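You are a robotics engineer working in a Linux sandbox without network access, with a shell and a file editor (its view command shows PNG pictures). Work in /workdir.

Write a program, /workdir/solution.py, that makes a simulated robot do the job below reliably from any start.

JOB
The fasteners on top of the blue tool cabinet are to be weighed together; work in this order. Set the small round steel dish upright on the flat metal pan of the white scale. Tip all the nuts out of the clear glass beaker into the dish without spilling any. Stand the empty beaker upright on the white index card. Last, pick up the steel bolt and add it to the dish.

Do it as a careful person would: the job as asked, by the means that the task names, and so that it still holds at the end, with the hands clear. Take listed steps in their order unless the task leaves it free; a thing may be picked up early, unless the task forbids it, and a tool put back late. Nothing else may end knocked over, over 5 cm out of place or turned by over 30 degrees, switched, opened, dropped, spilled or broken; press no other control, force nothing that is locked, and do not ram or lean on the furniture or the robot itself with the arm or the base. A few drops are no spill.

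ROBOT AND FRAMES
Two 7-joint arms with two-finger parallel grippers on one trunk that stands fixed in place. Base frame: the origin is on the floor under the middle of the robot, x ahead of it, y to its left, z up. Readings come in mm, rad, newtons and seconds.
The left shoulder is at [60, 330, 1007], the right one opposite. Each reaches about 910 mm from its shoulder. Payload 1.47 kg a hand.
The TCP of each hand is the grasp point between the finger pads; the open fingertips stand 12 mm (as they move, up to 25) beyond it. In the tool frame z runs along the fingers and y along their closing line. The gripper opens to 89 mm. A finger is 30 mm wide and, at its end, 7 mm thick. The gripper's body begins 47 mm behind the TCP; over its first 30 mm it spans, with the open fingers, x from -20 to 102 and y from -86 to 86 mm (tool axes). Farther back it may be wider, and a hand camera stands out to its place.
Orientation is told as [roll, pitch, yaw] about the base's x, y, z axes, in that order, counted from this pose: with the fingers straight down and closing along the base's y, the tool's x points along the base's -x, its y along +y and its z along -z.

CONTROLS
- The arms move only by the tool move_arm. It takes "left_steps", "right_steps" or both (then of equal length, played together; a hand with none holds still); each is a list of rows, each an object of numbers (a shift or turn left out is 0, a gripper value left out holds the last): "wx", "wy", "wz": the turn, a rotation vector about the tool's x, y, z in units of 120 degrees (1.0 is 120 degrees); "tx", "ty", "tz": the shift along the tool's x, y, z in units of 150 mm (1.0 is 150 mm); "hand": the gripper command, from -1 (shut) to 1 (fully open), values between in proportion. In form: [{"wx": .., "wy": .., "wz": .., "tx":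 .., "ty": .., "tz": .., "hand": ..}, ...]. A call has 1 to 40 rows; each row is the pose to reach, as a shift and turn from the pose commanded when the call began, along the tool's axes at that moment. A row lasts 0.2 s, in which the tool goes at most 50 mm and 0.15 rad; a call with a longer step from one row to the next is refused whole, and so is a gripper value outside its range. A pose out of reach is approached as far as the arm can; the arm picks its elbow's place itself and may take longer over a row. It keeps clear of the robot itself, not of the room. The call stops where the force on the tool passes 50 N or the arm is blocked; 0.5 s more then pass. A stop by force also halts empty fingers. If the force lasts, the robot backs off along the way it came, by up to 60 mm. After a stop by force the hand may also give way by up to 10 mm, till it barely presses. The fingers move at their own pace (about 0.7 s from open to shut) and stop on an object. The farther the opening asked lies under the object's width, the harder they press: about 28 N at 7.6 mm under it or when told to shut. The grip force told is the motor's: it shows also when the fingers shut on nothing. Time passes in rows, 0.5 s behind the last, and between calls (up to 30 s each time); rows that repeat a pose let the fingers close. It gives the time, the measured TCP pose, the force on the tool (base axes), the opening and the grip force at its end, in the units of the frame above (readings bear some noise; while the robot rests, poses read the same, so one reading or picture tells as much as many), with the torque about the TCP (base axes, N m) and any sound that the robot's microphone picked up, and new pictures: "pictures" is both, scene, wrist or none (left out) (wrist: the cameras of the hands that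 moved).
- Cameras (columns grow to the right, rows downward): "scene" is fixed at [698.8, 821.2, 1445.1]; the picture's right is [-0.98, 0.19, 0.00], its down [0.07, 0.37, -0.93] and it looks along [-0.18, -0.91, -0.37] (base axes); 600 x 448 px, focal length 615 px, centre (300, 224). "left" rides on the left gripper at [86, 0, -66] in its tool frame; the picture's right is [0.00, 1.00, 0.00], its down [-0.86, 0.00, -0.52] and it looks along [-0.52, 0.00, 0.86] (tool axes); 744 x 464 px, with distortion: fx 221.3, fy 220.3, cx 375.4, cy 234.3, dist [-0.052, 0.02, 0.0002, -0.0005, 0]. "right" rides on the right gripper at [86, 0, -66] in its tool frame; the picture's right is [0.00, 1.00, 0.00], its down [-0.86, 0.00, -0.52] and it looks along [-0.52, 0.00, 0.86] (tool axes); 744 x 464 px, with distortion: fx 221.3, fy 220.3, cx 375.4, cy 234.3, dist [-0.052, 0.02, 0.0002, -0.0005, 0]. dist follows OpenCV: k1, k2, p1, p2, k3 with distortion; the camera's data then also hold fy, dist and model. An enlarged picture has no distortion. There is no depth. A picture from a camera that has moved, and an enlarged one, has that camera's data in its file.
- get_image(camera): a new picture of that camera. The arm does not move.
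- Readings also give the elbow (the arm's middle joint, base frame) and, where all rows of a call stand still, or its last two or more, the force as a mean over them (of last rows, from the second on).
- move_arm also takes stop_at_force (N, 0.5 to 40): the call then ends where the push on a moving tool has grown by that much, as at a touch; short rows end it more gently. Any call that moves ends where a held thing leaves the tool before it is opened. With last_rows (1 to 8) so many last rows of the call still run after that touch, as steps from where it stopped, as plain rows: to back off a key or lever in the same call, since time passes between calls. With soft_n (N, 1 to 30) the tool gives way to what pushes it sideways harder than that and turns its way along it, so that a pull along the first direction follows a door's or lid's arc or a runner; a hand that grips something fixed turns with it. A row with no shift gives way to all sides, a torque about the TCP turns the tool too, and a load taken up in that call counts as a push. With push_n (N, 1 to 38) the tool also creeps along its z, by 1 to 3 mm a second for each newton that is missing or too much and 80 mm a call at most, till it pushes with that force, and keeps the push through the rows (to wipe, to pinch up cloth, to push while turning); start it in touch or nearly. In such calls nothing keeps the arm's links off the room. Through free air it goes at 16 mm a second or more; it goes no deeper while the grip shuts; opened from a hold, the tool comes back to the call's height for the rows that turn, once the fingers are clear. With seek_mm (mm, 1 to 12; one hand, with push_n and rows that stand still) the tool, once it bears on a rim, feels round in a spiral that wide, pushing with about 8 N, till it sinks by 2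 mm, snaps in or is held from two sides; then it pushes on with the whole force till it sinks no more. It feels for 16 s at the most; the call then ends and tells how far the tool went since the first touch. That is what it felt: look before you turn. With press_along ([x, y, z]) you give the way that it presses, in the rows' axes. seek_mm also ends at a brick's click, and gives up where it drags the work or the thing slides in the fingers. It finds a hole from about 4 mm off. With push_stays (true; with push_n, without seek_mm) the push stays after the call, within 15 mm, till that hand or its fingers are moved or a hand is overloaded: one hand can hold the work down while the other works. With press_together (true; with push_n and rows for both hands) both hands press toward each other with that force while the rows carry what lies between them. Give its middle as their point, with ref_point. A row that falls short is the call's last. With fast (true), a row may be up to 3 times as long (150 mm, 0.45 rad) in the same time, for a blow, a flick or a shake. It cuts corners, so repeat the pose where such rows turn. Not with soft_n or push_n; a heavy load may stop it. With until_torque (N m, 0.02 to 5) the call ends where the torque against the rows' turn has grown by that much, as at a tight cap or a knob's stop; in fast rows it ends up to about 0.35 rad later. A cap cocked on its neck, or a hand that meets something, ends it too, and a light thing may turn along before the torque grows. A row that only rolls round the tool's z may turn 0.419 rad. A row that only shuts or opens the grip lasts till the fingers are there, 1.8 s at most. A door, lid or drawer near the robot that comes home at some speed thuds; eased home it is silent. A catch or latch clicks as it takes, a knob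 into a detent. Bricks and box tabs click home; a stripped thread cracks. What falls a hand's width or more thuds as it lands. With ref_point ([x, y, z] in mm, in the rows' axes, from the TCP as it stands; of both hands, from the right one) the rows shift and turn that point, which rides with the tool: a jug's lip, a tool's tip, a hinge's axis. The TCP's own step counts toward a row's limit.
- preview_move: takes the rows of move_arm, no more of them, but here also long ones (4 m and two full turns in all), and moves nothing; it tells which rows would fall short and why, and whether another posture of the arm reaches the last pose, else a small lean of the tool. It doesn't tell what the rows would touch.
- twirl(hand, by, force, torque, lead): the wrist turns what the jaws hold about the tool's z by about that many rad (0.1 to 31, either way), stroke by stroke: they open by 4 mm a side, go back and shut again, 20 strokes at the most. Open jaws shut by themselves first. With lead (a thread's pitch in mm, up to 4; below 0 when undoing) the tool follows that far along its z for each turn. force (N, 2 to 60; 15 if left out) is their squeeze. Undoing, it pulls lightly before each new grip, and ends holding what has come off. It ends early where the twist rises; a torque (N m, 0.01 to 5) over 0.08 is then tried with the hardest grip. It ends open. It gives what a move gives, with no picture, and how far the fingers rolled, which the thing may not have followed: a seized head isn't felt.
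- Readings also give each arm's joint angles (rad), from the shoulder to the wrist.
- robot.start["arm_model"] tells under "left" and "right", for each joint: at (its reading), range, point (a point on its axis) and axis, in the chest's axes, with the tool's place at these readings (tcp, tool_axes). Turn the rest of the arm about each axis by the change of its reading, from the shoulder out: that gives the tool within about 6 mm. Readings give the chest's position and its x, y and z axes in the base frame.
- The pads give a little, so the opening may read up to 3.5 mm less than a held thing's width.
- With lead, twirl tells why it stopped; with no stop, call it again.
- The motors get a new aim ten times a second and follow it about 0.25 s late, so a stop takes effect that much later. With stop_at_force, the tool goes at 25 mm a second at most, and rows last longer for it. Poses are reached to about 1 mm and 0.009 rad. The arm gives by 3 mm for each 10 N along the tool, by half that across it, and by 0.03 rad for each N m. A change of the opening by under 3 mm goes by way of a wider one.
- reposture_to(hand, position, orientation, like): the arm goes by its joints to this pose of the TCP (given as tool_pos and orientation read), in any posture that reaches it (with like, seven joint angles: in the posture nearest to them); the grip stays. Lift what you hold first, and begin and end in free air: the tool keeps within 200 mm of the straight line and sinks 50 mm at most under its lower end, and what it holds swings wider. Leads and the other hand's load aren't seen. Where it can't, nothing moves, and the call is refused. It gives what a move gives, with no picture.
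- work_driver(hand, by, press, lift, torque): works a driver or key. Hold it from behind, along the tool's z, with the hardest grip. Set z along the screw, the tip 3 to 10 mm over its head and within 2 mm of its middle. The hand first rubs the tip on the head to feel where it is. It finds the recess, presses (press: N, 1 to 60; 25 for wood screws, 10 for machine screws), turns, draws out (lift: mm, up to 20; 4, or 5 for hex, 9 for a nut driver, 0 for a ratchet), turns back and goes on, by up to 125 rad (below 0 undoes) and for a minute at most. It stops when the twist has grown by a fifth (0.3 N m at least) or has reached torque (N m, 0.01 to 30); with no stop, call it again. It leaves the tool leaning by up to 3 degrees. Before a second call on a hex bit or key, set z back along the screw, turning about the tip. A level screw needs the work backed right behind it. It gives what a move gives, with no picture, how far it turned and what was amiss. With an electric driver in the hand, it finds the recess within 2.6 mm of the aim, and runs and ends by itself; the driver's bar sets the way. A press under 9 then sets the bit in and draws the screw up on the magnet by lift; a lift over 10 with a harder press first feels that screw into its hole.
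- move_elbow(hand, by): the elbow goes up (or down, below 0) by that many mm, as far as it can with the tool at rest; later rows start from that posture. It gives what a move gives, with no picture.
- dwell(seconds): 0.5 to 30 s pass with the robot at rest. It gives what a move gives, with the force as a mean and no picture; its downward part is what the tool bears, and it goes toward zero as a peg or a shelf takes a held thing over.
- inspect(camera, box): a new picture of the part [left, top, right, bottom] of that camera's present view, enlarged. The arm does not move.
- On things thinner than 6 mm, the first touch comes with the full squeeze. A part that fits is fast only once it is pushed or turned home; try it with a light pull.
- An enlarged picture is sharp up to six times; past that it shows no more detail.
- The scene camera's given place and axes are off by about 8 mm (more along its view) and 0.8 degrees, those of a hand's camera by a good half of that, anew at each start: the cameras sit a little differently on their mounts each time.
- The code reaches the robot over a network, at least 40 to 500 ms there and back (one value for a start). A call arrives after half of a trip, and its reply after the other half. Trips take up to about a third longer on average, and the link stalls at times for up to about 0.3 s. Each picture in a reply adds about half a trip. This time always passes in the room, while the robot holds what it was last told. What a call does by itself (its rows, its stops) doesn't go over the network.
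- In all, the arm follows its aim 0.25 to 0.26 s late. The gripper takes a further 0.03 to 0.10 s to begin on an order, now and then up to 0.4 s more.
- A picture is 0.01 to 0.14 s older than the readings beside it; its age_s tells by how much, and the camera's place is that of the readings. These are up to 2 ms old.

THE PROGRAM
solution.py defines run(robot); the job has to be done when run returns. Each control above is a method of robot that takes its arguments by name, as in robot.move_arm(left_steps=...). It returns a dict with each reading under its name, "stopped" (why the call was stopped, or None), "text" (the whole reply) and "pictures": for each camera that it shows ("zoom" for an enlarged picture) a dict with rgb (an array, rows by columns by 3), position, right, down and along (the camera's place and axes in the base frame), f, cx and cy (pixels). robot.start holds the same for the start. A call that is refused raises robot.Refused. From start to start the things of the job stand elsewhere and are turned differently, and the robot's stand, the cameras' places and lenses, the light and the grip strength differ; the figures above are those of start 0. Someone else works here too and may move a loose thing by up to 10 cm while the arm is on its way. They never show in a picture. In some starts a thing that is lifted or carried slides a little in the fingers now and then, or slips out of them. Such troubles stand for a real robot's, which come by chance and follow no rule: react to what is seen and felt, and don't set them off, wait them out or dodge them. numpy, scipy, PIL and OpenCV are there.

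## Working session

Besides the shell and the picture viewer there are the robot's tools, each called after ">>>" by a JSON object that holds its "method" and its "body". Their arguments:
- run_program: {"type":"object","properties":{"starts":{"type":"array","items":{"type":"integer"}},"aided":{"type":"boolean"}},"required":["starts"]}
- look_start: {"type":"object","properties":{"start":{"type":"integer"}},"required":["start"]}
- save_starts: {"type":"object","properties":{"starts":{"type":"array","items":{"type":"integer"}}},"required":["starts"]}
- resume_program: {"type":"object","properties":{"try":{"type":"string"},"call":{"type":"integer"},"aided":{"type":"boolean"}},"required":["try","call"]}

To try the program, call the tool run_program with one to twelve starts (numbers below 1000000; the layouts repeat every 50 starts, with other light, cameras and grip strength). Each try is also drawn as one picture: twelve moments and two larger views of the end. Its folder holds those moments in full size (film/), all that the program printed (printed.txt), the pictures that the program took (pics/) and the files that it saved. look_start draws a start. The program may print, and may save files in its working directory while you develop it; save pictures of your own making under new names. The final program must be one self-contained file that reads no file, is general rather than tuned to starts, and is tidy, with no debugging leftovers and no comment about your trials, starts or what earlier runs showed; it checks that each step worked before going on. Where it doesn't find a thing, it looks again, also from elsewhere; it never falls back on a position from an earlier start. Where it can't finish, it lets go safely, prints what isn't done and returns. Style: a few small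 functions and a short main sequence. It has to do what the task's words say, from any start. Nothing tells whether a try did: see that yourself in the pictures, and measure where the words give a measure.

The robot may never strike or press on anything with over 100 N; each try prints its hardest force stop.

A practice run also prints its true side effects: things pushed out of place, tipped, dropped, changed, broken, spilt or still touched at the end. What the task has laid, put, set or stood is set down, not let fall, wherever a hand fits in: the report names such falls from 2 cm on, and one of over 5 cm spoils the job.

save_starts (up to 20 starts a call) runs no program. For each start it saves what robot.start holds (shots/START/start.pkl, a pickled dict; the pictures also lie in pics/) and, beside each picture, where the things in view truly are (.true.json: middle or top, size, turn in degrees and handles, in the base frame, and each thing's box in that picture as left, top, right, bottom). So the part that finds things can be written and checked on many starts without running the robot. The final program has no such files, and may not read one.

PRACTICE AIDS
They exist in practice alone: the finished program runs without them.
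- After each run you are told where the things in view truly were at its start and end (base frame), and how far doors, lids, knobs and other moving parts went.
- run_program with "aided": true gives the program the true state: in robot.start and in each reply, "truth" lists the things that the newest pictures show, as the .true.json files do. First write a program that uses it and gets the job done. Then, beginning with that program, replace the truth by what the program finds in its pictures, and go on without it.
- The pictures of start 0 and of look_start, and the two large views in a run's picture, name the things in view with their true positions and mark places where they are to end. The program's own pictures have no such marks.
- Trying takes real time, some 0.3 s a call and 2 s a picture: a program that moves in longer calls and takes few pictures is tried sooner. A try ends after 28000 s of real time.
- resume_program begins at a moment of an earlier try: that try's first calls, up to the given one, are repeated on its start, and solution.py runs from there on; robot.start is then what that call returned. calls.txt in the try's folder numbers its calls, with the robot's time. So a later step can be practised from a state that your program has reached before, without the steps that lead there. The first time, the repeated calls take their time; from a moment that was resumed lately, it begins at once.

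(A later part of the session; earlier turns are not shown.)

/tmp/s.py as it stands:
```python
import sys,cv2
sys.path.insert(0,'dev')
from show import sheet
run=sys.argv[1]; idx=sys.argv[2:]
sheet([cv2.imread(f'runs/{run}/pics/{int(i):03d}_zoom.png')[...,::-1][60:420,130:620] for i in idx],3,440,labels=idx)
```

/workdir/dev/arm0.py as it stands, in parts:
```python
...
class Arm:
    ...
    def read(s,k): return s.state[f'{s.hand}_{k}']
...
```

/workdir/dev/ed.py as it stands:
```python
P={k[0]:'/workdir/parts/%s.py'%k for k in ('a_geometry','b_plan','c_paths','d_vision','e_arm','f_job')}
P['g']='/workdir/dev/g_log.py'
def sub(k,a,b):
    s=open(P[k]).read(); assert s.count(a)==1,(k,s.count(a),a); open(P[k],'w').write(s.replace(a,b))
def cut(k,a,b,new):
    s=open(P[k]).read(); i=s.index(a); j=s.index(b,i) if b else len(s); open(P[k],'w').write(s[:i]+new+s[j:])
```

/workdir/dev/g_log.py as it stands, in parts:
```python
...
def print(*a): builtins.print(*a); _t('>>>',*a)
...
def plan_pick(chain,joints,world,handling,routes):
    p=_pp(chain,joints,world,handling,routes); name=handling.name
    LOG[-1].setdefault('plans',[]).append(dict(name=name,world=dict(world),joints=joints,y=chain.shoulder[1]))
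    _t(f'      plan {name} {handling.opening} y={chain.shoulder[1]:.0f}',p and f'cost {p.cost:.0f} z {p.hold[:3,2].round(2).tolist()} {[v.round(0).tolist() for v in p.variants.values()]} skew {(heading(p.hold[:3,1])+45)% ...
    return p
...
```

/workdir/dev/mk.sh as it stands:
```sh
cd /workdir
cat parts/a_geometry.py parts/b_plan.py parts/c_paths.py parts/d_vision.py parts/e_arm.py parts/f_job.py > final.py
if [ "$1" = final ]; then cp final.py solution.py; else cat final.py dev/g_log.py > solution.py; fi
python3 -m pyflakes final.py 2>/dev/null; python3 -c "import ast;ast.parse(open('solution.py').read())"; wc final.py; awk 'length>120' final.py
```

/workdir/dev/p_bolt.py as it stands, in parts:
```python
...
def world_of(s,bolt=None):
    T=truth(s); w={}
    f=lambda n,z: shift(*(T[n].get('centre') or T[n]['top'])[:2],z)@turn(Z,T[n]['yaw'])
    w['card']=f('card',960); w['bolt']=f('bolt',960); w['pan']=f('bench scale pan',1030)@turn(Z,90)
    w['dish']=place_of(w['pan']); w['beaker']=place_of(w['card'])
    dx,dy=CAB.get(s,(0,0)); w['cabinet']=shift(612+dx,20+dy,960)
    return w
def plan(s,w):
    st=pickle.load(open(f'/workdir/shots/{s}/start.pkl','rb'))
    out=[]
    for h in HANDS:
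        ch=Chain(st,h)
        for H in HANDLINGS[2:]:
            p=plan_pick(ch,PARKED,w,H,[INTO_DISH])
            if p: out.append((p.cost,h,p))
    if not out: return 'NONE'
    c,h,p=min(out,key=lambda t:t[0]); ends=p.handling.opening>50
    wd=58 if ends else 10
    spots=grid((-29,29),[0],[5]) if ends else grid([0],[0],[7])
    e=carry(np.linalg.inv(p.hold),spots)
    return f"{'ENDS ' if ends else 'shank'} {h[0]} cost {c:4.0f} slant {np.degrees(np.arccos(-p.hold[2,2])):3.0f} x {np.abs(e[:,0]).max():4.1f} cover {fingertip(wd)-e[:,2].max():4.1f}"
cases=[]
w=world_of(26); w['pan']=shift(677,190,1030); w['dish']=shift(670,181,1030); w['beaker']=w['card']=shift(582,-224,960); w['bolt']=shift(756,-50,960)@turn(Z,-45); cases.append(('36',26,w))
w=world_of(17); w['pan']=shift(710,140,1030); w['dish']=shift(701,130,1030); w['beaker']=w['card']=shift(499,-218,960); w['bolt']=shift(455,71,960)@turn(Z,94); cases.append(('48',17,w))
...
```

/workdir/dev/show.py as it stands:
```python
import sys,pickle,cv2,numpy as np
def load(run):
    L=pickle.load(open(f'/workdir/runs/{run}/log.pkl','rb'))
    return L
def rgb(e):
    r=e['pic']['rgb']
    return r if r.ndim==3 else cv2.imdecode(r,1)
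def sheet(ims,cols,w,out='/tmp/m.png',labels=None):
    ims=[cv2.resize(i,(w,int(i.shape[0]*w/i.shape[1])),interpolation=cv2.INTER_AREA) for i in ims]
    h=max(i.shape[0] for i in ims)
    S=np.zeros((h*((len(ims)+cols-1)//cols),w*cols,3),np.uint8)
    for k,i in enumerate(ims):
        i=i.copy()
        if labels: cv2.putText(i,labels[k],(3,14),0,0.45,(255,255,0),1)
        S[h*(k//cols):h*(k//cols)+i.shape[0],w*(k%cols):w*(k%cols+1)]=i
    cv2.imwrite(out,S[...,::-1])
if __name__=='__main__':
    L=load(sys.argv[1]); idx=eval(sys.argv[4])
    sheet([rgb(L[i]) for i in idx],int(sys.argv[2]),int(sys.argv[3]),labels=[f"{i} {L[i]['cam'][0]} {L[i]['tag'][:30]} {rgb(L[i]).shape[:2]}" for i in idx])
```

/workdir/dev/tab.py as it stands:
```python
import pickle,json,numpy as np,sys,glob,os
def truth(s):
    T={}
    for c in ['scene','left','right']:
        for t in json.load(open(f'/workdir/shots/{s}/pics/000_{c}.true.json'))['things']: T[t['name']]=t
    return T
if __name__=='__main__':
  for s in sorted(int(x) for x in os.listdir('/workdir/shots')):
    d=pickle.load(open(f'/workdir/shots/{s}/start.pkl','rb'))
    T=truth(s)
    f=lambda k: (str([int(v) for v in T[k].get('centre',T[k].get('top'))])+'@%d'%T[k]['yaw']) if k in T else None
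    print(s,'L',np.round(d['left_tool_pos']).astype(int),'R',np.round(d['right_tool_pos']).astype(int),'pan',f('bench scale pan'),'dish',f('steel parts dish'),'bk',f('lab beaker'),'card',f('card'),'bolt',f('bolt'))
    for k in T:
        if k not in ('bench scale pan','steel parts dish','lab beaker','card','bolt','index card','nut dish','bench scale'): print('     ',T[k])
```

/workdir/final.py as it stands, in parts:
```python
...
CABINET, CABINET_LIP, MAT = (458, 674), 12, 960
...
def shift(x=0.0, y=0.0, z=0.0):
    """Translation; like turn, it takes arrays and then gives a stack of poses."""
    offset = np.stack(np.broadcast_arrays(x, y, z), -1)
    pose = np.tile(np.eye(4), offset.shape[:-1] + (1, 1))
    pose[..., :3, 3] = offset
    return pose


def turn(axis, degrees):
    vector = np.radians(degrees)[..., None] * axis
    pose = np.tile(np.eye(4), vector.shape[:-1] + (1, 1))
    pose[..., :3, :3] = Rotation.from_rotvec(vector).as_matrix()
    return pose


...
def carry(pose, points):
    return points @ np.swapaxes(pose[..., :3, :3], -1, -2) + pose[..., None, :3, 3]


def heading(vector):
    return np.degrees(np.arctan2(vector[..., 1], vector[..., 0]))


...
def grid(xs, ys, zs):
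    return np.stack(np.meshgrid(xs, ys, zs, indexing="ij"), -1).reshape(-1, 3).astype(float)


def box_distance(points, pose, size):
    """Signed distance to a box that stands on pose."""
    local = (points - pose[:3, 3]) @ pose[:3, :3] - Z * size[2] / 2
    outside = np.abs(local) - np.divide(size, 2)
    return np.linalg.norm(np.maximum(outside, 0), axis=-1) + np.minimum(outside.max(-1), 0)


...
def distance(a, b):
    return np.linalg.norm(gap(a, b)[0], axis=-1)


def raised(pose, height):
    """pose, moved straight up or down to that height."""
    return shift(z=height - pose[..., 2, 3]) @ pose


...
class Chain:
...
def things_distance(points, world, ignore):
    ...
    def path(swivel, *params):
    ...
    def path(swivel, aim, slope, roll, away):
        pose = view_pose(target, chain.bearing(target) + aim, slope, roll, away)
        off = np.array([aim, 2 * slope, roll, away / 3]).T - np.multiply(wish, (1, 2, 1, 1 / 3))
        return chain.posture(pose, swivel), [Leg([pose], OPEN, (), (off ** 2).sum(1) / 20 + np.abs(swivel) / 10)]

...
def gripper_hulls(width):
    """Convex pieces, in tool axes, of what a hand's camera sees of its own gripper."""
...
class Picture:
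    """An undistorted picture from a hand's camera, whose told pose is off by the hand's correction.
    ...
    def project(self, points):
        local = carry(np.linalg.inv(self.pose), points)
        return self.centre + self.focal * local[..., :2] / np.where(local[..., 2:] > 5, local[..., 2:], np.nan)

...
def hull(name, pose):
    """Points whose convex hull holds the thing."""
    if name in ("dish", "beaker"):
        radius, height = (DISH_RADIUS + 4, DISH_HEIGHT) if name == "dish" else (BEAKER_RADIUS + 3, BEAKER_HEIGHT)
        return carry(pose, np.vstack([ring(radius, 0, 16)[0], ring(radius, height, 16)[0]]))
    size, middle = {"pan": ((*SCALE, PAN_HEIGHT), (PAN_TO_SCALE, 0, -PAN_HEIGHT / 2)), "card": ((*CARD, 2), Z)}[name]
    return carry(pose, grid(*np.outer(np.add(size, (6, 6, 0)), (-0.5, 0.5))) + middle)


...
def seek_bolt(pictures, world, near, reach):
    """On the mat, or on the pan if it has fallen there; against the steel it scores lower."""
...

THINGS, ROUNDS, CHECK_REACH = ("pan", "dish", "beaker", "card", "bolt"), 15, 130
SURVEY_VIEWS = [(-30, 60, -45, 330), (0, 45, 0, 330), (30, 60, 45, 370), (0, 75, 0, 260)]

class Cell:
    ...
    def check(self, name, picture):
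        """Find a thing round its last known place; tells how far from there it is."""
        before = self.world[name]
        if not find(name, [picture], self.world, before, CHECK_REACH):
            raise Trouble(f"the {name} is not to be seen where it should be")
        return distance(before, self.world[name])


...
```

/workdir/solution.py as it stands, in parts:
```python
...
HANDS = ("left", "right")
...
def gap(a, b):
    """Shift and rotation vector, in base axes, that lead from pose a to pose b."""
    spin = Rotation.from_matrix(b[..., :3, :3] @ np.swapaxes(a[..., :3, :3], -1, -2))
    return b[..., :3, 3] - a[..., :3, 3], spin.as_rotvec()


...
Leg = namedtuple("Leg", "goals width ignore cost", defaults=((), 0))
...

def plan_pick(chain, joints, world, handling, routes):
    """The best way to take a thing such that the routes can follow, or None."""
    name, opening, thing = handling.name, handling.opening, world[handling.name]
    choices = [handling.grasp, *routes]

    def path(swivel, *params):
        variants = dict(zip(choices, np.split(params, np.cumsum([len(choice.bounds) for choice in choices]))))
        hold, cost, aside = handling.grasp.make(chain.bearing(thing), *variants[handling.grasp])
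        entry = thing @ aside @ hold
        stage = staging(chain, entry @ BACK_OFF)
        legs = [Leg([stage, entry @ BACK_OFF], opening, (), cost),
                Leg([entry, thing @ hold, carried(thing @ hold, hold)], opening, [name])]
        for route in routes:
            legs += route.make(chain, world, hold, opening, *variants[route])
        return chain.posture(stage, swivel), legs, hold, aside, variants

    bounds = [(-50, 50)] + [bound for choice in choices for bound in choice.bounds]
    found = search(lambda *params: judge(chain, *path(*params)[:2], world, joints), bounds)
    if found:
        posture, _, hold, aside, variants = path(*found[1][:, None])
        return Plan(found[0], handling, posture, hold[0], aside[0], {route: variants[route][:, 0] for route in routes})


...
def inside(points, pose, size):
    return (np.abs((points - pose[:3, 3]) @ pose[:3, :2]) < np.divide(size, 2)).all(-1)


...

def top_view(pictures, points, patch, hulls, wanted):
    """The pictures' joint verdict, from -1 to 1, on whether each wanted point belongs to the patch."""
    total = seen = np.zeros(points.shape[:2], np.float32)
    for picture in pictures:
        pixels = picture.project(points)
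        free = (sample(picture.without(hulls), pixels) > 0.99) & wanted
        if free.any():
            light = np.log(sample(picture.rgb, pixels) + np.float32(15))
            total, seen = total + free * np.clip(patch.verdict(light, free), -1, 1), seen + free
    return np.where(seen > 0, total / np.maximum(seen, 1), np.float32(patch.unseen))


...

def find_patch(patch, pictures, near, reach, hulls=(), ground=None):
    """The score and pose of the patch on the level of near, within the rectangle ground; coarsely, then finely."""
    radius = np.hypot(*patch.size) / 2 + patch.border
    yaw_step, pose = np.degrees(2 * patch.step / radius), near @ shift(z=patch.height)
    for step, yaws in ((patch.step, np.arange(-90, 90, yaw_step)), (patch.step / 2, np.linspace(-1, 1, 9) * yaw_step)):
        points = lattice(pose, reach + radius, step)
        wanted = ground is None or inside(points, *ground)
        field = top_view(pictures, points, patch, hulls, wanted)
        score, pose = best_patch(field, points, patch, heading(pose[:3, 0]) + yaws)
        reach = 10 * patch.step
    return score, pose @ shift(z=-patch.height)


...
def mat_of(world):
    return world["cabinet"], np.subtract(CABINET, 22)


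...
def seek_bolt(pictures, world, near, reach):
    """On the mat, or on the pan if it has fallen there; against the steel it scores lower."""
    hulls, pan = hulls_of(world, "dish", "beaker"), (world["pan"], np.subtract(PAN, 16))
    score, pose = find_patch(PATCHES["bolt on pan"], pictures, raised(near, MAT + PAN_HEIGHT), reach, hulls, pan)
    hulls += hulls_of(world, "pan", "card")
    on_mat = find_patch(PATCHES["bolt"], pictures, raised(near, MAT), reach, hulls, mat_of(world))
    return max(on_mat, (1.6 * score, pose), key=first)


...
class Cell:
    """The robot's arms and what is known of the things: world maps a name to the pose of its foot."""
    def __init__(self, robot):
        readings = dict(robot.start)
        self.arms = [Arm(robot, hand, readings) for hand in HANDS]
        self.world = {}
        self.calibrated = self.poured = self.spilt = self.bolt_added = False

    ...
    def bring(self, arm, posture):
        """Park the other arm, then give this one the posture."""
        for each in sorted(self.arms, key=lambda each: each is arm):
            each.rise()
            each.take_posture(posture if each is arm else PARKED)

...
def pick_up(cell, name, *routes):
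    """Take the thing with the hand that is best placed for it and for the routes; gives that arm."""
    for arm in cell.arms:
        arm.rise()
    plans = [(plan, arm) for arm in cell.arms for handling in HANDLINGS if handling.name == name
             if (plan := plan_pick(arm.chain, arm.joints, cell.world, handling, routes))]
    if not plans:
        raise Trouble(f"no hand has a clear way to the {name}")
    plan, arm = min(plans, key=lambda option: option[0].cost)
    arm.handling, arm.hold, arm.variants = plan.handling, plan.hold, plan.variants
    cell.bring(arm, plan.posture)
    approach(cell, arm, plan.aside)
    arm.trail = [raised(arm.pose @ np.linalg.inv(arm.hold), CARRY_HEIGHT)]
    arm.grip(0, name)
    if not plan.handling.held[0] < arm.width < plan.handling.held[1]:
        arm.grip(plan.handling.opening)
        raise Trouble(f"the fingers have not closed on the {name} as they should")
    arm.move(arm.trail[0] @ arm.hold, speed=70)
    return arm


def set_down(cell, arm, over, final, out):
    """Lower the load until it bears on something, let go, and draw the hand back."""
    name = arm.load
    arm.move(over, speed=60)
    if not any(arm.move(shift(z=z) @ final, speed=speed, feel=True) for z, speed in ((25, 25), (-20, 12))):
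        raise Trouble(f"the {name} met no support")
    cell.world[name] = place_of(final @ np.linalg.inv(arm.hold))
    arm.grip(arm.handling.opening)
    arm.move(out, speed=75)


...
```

View /tmp/m.png

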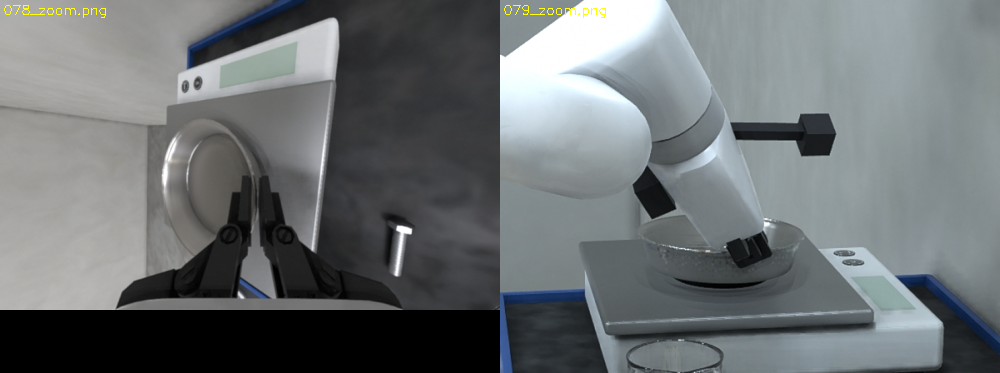

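```bash
cd /workdir && python3 - <<'E'
exec(open('dev/ed.py').read())
sub('f','((25, 25), (-20, 12))','((25, 25), (-40, 12))')
# hidden part of the known place
sub('d','''def top_view(pictures, points, patch, hulls, wanted):
    """The pictures' joint verdict, from -1 to 1, on whether each wanted point belongs to the patch."""''',
'''def top_view(pictures, points, patch, hulls, wanted, known):
    """The pictures' joint verdict, from -1 to 1, on whether each wanted point belongs to the patch.

    Hidden points of the known place count neither way, lest a half hidden patch seem to have moved.
    """''')
sub('d','''    return np.where(seen > 0, total / np.maximum(seen, 1), np.float32(patch.unseen))''',
'''    unseen = patch.unseen * (known is None or ~inside(points, known, patch.size))
    return np.where(seen > 0, total / np.maximum(seen, 1), np.float32(unseen))''')
sub('d','def find_patch(patch, pictures, near, reach, hulls=(), ground=None):','def find_patch(patch, pictures, near, reach, hulls=(), ground=None, known=None):')
sub('d','top_view(pictures, points, patch, hulls, wanted)\n','top_view(pictures, points, patch, hulls, wanted, known)\n')
sub('d','reach, hulls, mat_of(world))\n    return max(on_mat','reach, hulls, mat_of(world), world.get("bolt"))\n    return max(on_mat')
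# tried grasps
sub('c','''def plan_pick(chain, joints, world, handling, routes):
    """The best way to take a thing such that the routes can follow, or None."""''',
'''def repetition(grasps, tried):
    """A cost for being like the tried grasps, so that one that has failed is not made over and over."""
    gaps = [gap(grasps, earlier) for earlier in tried]
    return sum(20 * np.exp(-(np.hstack([move / 30, spin / 0.4]) ** 2).sum(1)) for move, spin in gaps)


def plan_pick(chain, joints, world, handling, routes, tried):
    """The best way to take a thing such that the routes can follow, or None."""''')
sub('c','opening, (), cost),\n                Leg([entry','opening, (), cost + repetition(thing @ hold, tried)),\n                Leg([entry')
sub('f','        self.world = {}\n','        self.world, self.tried = {}, []\n')
sub('f','cell.world, handling, routes))]','cell.world, handling, routes, cell.tried))]')
sub('f','    cell.bring(arm, plan.posture)\n    approach','    cell.tried.append(cell.world[name] @ plan.hold)\n    cell.bring(arm, plan.posture)\n    approach')
E
python3 - <<'E'
import pickle
s=pickle.load(open('/workdir/shots/7/start.pkl','rb'))
open('/workdir/dev/h_resume.py','w').write('''
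# ---- development only: go on from a resumed moment after the pour
_MODEL=%r
_run=run
def run(robot):
    robot.start.setdefault("arm_model",_MODEL)
    robot.start.setdefault("chest position",%r)
    robot.start["pictures"]={h:{"rgb":np.zeros((464,744,3))} for h in HANDS}
    init=Cell.__init__
    def again(cell,robot):
        init(cell,robot); cell.poured=True
    Cell.__init__=again
    _run(robot)
'''%(s['arm_model'],s['chest position']))
E
sh dev/mk.sh && cat dev/h_resume.py >> solution.py; sed -n '70,200p' dev/g_log.py | grep -n "plan_pick\|def run" 
```

```text
 1194  6777 55091 final.py
15:_pp=plan_pick
16:def plan_pick(chain,joints,world,handling,routes):
22:def run(robot):
```

```bash
cd /workdir && sed -i 's/^def plan_pick(chain,joints,world,handling,routes):/def plan_pick(chain,joints,world,handling,routes,tried):/; s/_pp(chain,joints,world,handling,routes)/_pp(chain,joints,world,handling,routes,tried)/' dev/g_log.py && sed -n '84,110p' dev/g_log.py && sed -i 's/plan_pick(ch,PARKED,w,H,\[INTO_DISH\])/plan_pick(ch,PARKED,w,H,[INTO_DISH],[])/' dev/p_bolt.py && sed -i 's/^_run=run/_run2=run/; s/    _run(robot)/    _run2(robot)/' dev/h_resume.py && sh dev/mk.sh && cat dev/h_resume.py >> solution.py
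```

```text
_pp=plan_pick
def plan_pick(chain,joints,world,handling,routes,tried):
    p=_pp(chain,joints,world,handling,routes,tried); name=handling.name
    LOG[-1].setdefault('plans',[]).append(dict(name=name,world=dict(world),joints=joints,y=chain.shoulder[1]))
    _t(f'      plan {name} {handling.opening} y={chain.shoulder[1]:.0f}',p and f'cost {p.cost:.0f} z {p.hold[:3,2].round(2).tolist()} {[v.round(0).tolist() for v in p.variants.values()]} skew {(heading(p.hold[:3,1])+45)%90-45:.0f} aside {np.linalg.norm(p.aside[:3,3]):.0f}')
    return p
_run=run
def run(robot):
    try: _run(_Spy(robot))
    finally:
        if TRUTH.get('dish'):
            c=TRUTH['dish']['centre']; _t('END nuts',[[int(np.hypot(n[0]-c[0],n[1]-c[1])),n[2]] for n in TRUTH.get('nuts',[])])
        for e in LOG: e['pic']=dict(e['pic'],rgb=cv2.imencode('.png',e['pic']['rgb'])[1])
        pickle.dump({k:robot.start[k] for k in ('arm_model','chest position')},open('model.pkl','wb'))
        pickle.dump(LOG,open('log.pkl','wb'))
 1194  6777 55091 final.py
```

>>> {"method": "resume_program", "body": {"try": "025_start257", "call": 96}}

```text
start 257: the program ran to its end; ended at 349 s after 60 calls; force stops 0; side effects: none; picture: runs/027_start257/film.png
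truly, at the start (base frame, mm): steel parts dish middle [428.0, -603.0, 981.0], turned 32.0 degrees; bench scale pan top [625.0, -305.0, 1031.0], turned -135.0 degrees; lab beaker middle [362.0, -455.0, 1007.0], turned 45.0 degrees; card top [245.0, -550.0, 962.0], turned -118.0 degrees; bolt middle [412.0, -357.0, 969.0], turned 130.0 degrees; nut dish top [428.0, -603.0, 974.0], turned 32.0 degrees
truly, at the end (base frame, mm): steel parts dish middle [625.0, -305.0, 1052.0], turned 67.0 degrees; bench scale pan top [625.0, -305.0, 1031.0], turned -135.0 degrees; lab beaker middle [243.0, -552.0, 1010.0], turned 17.0 degrees; nut middle [595.0, -335.0, 1049.0], turned 54.0 degrees; nut middle [575.0, -305.0, 1049.0], turned -175.0 degrees; nut middle [616.0, -329.0, 1049.0], turned 12.0 degrees; nut middle [618.0, -301.0, 1049.0], turned -142.0 degrees; card top [245.0, -550.0, 962.0], turned -118.0 degrees; bolt middle [626.0, -305.0, 1056.0], turned -93.0 degrees; nut dish top [625.0, -305.0, 1045.0], turned 67.0 degrees; index card middle [245.0, -550.0, 961.0], turned 66.0 degrees; top tool cabinet drawer middle [452.0, -424.0, 872.0], slid to 0.0 (shut 0.0, open 375.0); cell tester plug middle [135.0, -764.0, 916.0], turned -135.0 degrees
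truly, parts that move: top tool cabinet drawer slides from 0 (shut) to 375 (open) mm: 0 at the start, 0 to 0 on the way, 0 at the end; scale power key slides from 0 (shut) to 2 (open) mm: -0 at the start, -0 to -0 on the way, -0 at the end; scale tare key slides from 0 (shut) to 2 (open) mm: -0 at the start, -0 to -0 on the way, -0 at the end; second tool cabinet drawer slides from 0 (shut) to 375 (open) mm: 0 at the start, 0 to 0 on the way, 0 at the end; first aid cabinet door turns from 0 (shut) to 105 (open) degrees: 0 at the start, 0 to 0 on the way, 0 at the end; tester power switch turns from -30 (shut) to 30 (open) degrees: -30 at the start, -30 to -30 on the way, -30 at the end; third tool cabinet drawer slides from 0 (shut) to 375 (open) mm: 0 at the start, 0 to 0 on the way, 0 at the end; fourth tool cabinet drawer slides from 0 (shut) to 375 (open) mm: 0 at the start, 0 to 0 on the way, 0 at the end
```

```bash
cd /workdir && grep -n "bolt" runs/027_start257/trace.txt | sed 's/ q \[[^]]*\]//' | cut -c1-140 | head -30; ls runs/027_start257/pics/*_zoom.png | xargs -n1 basename | sed 's/_zoom.png//' | tail -22 | tr '\n' ' '
```

```text
26:      find bolt n=10 0.76 [444.0, -360.0, 960.0] yaw -9  t=2.4
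27:      plan bolt 28 y=330 cost 273 z [0.7, -0.15, -0.7] [[-132.0, 34.0]] skew -0 aside 0
28:      plan bolt 78 y=330 None
29:      plan bolt 28 y=-330 cost 63 z [0.01, 0.21, -0.98] [[-99.0, 16.0]] skew -0 aside 0
30:      plan bolt 78 y=-330 cost 93 z [0.06, 0.1, -0.99] [[47.0, 0.0]] skew -30 aside 4
31:#20 272.4 add_bolt/pick_up/bring/take_posture r [431.7, -382.6, 1179.7] F [-0.1, -0.1, 0.3] w 0.3  
32:#21 273.9 add_bolt/pick_up/approach r [431.1, -381.5, 1077.5] F [0.5, 0.0, 0.6] w 27.9  
33:#22 pic10 add_bolt/pick_up/approach right f=212
34:      find bolt n=1 0.78 [444.0, -360.0, 960.0] yaw -7  t=0.7
35:#23 277.2 add_bolt/pick_up/approach r [434.9, -375.7, 1041.9] F [-0.8, 0.2, -0.1] w 27.9  
36:#24 pic11 add_bolt/pick_up/approach right f=212
37:      find bolt n=1 0.77 [444.0, -360.0, 960.0] yaw -7  t=0.8
38:#25 280.2 add_bolt/pick_up/approach r [434.8, -369.8, 1017.0] F [-0.2, 0.6, -0.3] w 27.9  
39:#26 pic12 add_bolt/pick_up/approach right f=212
40:      find bolt n=1 0.71 [441.0, -359.0, 960.0] yaw -8  t=0.8
41:#27 282.9 add_bolt/pick_up/approach r [432.1, -365.4, 996.7] F [0.0, 0.5, 0.7] w 27.9  
42:#28 284.8 add_bolt/pick_up/approach/feel_for_bolt r [432.0, -364.8, 988.5] F [0.3, 0.2, 0.3] w 27.9 TOUCH 
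43:#29 285.7 add_bolt/pick_up/approach/feel_for_bolt r [431.8, -364.7, 989.5] F [0.1, -1.1, 0.1] w 27.9  
44:#30 286.6 add_bolt/pick_up/approach/feel_for_bolt r [433.3, -362.9, 989.5] F [0.0, -0.3, 0.2] w 27.9  
45:#31 287.7 add_bolt/pick_up/grip r [433.3, -363.0, 989.4] F [-0.7, 0.3, -0.6] w 9.6  
46:#32 290.3 add_bolt/pick_up r [433.1, -363.5, 1118.7] F [0.7, 0.7, -0.8] w 9.6  
47:#33 294.4 add_bolt/carry_along r [620.3, -315.3, 1144.7] F [-0.4, 0.7, -0.7] w 9.6  
48:#34 pic13 add_bolt right f=212
50:#35 295.7 add_bolt/set_down r [622.5, -316.2, 1144.2] F [0.0, -0.5, -1.1] w 9.6  
51:#36 298.0 add_bolt/set_down r [620.7, -316.1, 1106.5] F [0.0, -0.7, -0.9] w 9.6  
52:#37 301.1 add_bolt/set_down r [621.5, -316.1, 1083.2] F [0.1, 0.8, 0.0] w 9.6 TOUCH 
53:#38 302.2 add_bolt/set_down/grip r [621.5, -316.1, 1083.1] F [0.0, 0.6, -1.1] w 28.2  
54:#39 303.9 add_bolt/set_down r [621.6, -315.9, 1145.2] F [0.8, -0.8, -0.7] w 28.2  
55:#40 pic14 add_bolt right f=212
121 123 125 128 130 133 136 138 140 144 146 148 157 164 168 170 172 174 178 180 182 184 
```

```bash
cd /workdir && cat > /tmp/t.py <<'E'
import sys,json,pickle,glob
exec(open(sys.argv[1]).read())
L=pickle.load(open('runs/027_start257/log.pkl','rb'))
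F=[(e['cam'],f) for e in L for f in e.get('finds',[]) if f['name']=='bolt']
world=dict(F[0][1]['world']); corr=F[1][1]['corr']
world['bolt']=shift(448,-354,960)@turn(Z,14)
files=sorted(glob.glob('runs/025_start257/pics/*_zoom.json'))
n=0
for f in files[39:]:
    d=json.load(open(f))
    if np.linalg.norm(np.subtract(d['position'],(448,-354,960)))>215: continue
    d['rgb']=cv2.imread(f[:-4]+'png')[...,::-1].copy()
    tool=shift(*d['position']); tool[:3,:3]=np.transpose([d['right'],d['down'],d['along']])@np.array([[0,1,0],[-.86,0,-.52],[-.52,0,.86]]); tool=tool@shift(-86,0,66)
    p=Picture(d,corr,[carry(tool,h) for h in gripper_hulls(28)])
    s,pose=seek_bolt([p],world,world['bolt'],130)
    print(f"{f[-13:-10]}:{s:.2f}/{distance(pose,world['bolt']):.0f}mm",end=' '); n+=1
    if n>15: break
print()
E
export OMP_NUM_THREADS=1; python3 /tmp/t.py old/final_v3.py; python3 /tmp/t.py final.py
```

```text
140:0.54/1mm 142:0.65/152mm 167:0.49/1mm 169:0.63/123mm 193:0.48/1mm 195:0.69/153mm 220:0.52/1mm 222:0.67/150mm 246:0.49/1mm 248:0.63/126mm 272:0.51/2mm 274:0.63/146mm 297:0.52/1mm 300:0.38/1mm 302:0.39/96mm 325:0.50/1mm 
140:0.61/1mm 142:0.65/152mm 167:0.58/0mm 169:0.52/0mm 193:0.58/0mm 195:0.69/153mm 220:0.60/1mm 222:0.67/150mm 246:0.58/0mm 248:0.63/126mm 272:0.59/1mm 274:0.52/0mm 297:0.60/0mm 300:0.52/0mm 302:0.39/96mm 325:0.59/1mm 
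```

```bash
cd /workdir && cat > /tmp/t2.py <<'E'
import sys,json,pickle,glob
exec(open('final.py').read())
sys.path.insert(0,'dev')
from show import sheet
L=pickle.load(open('runs/027_start257/log.pkl','rb'))
F=[(e['cam'],f) for e in L for f in e.get('finds',[]) if f['name']=='bolt']
world=dict(F[0][1]['world']); corr=F[1][1]['corr']
world['bolt']=shift(448,-354,960)@turn(Z,14); ims=[];lab=[]
for i in (142,248,302):
    f=f'runs/025_start257/pics/{i}_zoom.json'; d=json.load(open(f))
    d['rgb']=cv2.imread(f[:-4]+'png')[...,::-1].copy()
    tool=shift(*d['position']); tool[:3,:3]=np.transpose([d['right'],d['down'],d['along']])@np.array([[0,1,0],[-.86,0,-.52],[-.52,0,.86]]); tool=tool@shift(-86,0,66)
    p=Picture(d,corr,[carry(tool,h) for h in gripper_hulls(28)])
    s,pose=seek_bolt([p],world,world['bolt'],130); im=d['rgb'].copy()
    px=p.project(carry(pose,np.array([(-30,-9,9),(30,-9,9),(30,9,9),(-30,9,9)])))
    cv2.polylines(im,[np.nan_to_num(px).astype(np.int32)],True,(255,0,0),1); ims.append(im); lab.append(f'{i} {s:.2f} {pose[:3,3].round()}')
sheet(ims,3,440,labels=lab)
E
OMP_NUM_THREADS=1 python3 /tmp/t2.py
```

```text
(no output)
```

View /tmp/m.png

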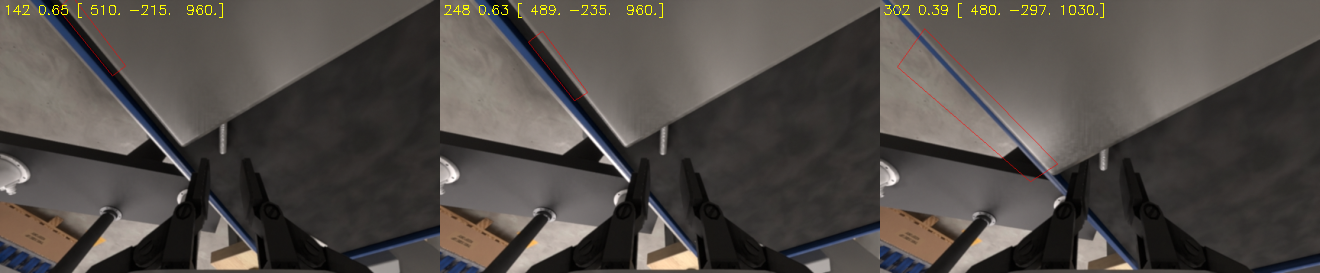

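```bash
cd /workdir && python3 - <<'E'
exec(open('dev/ed.py').read())
sub('d','''    """Points whose convex hull holds the thing."""''','''    """Points whose convex hull holds the thing; enough of them that some may lie behind a camera."""''')
sub('d','grid(*np.outer(np.add(size, (6, 6, 0)), (-0.5, 0.5))) + middle','grid(*np.outer(np.add(size, (6, 6, 0)), np.linspace(-0.5, 0.5, 12))) + middle')
sub('f','''THINGS, ROUNDS, CHECK_REACH = ("pan", "dish", "beaker", "card", "bolt"), 15, 130
''','''THINGS, ROUNDS = ("pan", "dish", "beaker", "card", "bolt"), 15
CHECK_REACH = {"dish": 130, "beaker": 130, "card": 130, "bolt": 30}
''')
sub('f','before, CHECK_REACH):','before, CHECK_REACH[name]):')
E
sh dev/mk.sh final; cp old/final_v3.py solution.py; export OMP_NUM_THREADS=1; sed -i 's/if n>15: break/if n>40: break/' /tmp/t.py; python3 /tmp/t.py final.py; sed 's/,130)/,30)/' /tmp/t.py > /tmp/t3.py; python3 /tmp/t3.py final.py; grep -n 'cell.check(' final.py
```

```text
 1195  6796 55212 final.py
140:0.61/1mm 142:0.52/0mm 167:0.58/0mm 169:0.52/0mm 193:0.58/0mm 195:0.48/0mm 220:0.60/1mm 222:0.52/0mm 246:0.58/0mm 248:0.49/0mm 272:0.59/1mm 274:0.52/0mm 297:0.60/0mm 300:0.52/0mm 302:0.40/0mm 325:0.58/1mm 327:0.53/0mm 352:0.58/0mm 354:0.48/0mm 377:0.60/0mm 379:0.53/0mm 402:0.60/1mm 404:0.51/0mm 427:0.62/1mm 429:0.55/0mm 431:0.43/0mm 454:0.62/1mm 456:0.53/0mm 479:0.62/1mm 481:0.52/0mm 
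140:0.61/1mm 142:0.52/0mm 167:0.58/0mm 169:0.52/0mm 193:0.58/0mm 195:0.48/0mm 220:0.60/1mm 222:0.52/0mm 246:0.58/0mm 248:0.49/0mm 272:0.59/1mm 274:0.52/0mm 297:0.60/0mm 300:0.52/0mm 302:0.40/0mm 325:0.58/1mm 327:0.53/0mm 352:0.58/0mm 354:0.48/0mm 377:0.60/0mm 379:0.53/0mm 402:0.60/1mm 404:0.51/0mm 427:0.62/1mm 429:0.55/0mm 431:0.43/0mm 454:0.62/1mm 456:0.53/0mm 479:0.62/1mm 481:0.52/0mm 
1020:        if cell.check(name, arm.look()) > allowed:
1027:    if cell.check(name, arm.look()) > 12:
1093:    cell.check("dish", arm.look())
1111:        moved = cell.check("dish", review_beaker(arm))
1129:    cell.check("card", arm.review_hold())
1132:    cell.check("beaker", picture)
1133:    cell.check("card", picture)
1139:    cell.check("dish", arm.look())
```

```bash
cd /workdir && python3 - <<'E'
s=open('dev/p_bolt.py').read()
s=s[:s.index('cases=[]')]+'''
rng=np.random.default_rng(int(sys.argv[3])); n=0
while n<int(sys.argv[2]):
    s=int(rng.choice([0,1,3,4,11,13,16,17,24,26])); w=world_of(s)
    loc=shift(rng.uniform(-170,40),rng.uniform(-190,100))@turn(Z,rng.uniform(0,360))
    w['bolt']=raised(w['pan']@loc,960)
    pts=carry(w['bolt'],np.vstack([grid((-29,-22),(-8,8),[5]),grid((0,29),(-5,5),[5])]))
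    d=box_distance(pts,w['pan']@shift(32,0,-70),(295,270,70)).min()
    if -1<d<5 and things_distance(pts,w,['bolt','pan']).min()>0 and inside(pts,w['cabinet'],CABINET).all() and distance(w['bolt'],w['card'])>90:
        n+=1; print(f'{s:2d} at {loc[0,3]:4.0f},{loc[1,3]:4.0f} yaw {heading(loc[:3,0])%180:3.0f} gap {d:2.0f}',plan(s,w),flush=True)
'''
open('dev/p_bolt2.py','w').write(s)
E
export OMP_NUM_THREADS=1; (timeout 500 python3 dev/p_bolt2.py final.py 14 1 > /tmp/a.txt 2>&1 &) ; timeout 500 python3 dev/p_bolt2.py final.py 14 2 > /tmp/b.txt 2>&1; sleep 15; cat /tmp/a.txt /tmp/b.txt | sort -k4,4n
```

```text
 0 at -142, -78 yaw 122 gap  5 shank l cost  102 slant  45 x  8.4 cover  0.6
 0 at -138, -65 yaw  61 gap  2 ENDS  l cost  118 slant   5 x 19.5 cover  2.2
 3 at -147, -65 yaw 160 gap  2 shank l cost   22 slant  10 x  7.0 cover  2.3
24 at -134, -40 yaw 108 gap  2 ENDS  l cost  100 slant   9 x 11.7 cover  1.4
 0 at -130, -31 yaw 104 gap -1 ENDS  l cost  117 slant  10 x 11.2 cover  0.9
17 at -133,  -8 yaw  71 gap  3 ENDS  l cost  107 slant   7 x 13.5 cover  1.9
 0 at   17,-168 yaw 128 gap  5 shank l cost   84 slant  16 x  8.7 cover  1.4
 1 at   30,-145 yaw   4 gap  0 NONE
 1 at  -35,-146 yaw 178 gap  3 ENDS  r cost  197 slant  45 x  6.4 cover -2.0
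 1 at -100,-149 yaw  20 gap -0 ENDS  l cost  126 slant   8 x 13.9 cover  1.6
 1 at -128,-163 yaw  50 gap  3 shank l cost   10 slant   7 x  4.8 cover  3.6
 4 at -122,-122 yaw 138 gap  3 ENDS  l cost   88 slant  20 x  6.2 cover  2.4
 4 at -127,-114 yaw  90 gap  4 ENDS  l cost   96 slant  13 x  2.9 cover  1.4
 4 at -131,-120 yaw  74 gap -0 ENDS  l cost  105 slant  10 x 11.9 cover  1.0
11 at   16,-165 yaw  93 gap  1 shank r cost   19 slant  12 x  0.3 cover  2.7
11 at  -93,-149 yaw 161 gap -1 NONE
13 at  -86,-157 yaw  24 gap  3 ENDS  r cost  115 slant   9 x 12.3 cover  1.3
13 at -107,-164 yaw  85 gap -1 shank l cost   19 slant   9 x  5.9 cover  2.6
13 at -140,-102 yaw 132 gap -1 ENDS  l cost  103 slant   7 x 12.5 cover  1.9
16 at   -6,-145 yaw 178 gap  3 ENDS  r cost  262 slant  45 x  4.9 cover -3.4
17 at   17,-158 yaw  32 gap  1 ENDS  r cost  258 slant  20 x 19.3 cover -2.7
17 at  -97,-166 yaw  54 gap  3 shank l cost   23 slant   9 x  7.9 cover  2.7
17 at -120,-168 yaw  88 gap  4 shank l cost    9 slant   7 x  3.9 cover  3.3
24 at -138,-132 yaw  53 gap -1 shank l cost   41 slant   7 x  9.3 cover  2.8
26 at   22,-147 yaw 170 gap -0 ENDS  r cost  283 slant  45 x  9.5 cover -4.0
24 at -137,  30 yaw 113 gap  3 ENDS  l cost  100 slant   7 x 13.6 cover  2.1
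13 at -138,  67 yaw 114 gap  3 ENDS  l cost  106 slant   9 x 11.9 cover  1.3
13 at -145,  91 yaw 160 gap  1 shank l cost   29 slant  13 x  2.7 cover  1.6
```

```bash
cd /workdir && sh dev/mk.sh final && cmp final.py solution.py && cp final.py old/final_v4.py && rm -rf old/parts_v4 && cp -r parts old/parts_v4 && md5sum solution.py
```

```text
 1195  6796 55212 final.py
a6092c099bd909927b262ce136b62be5  solution.py
```

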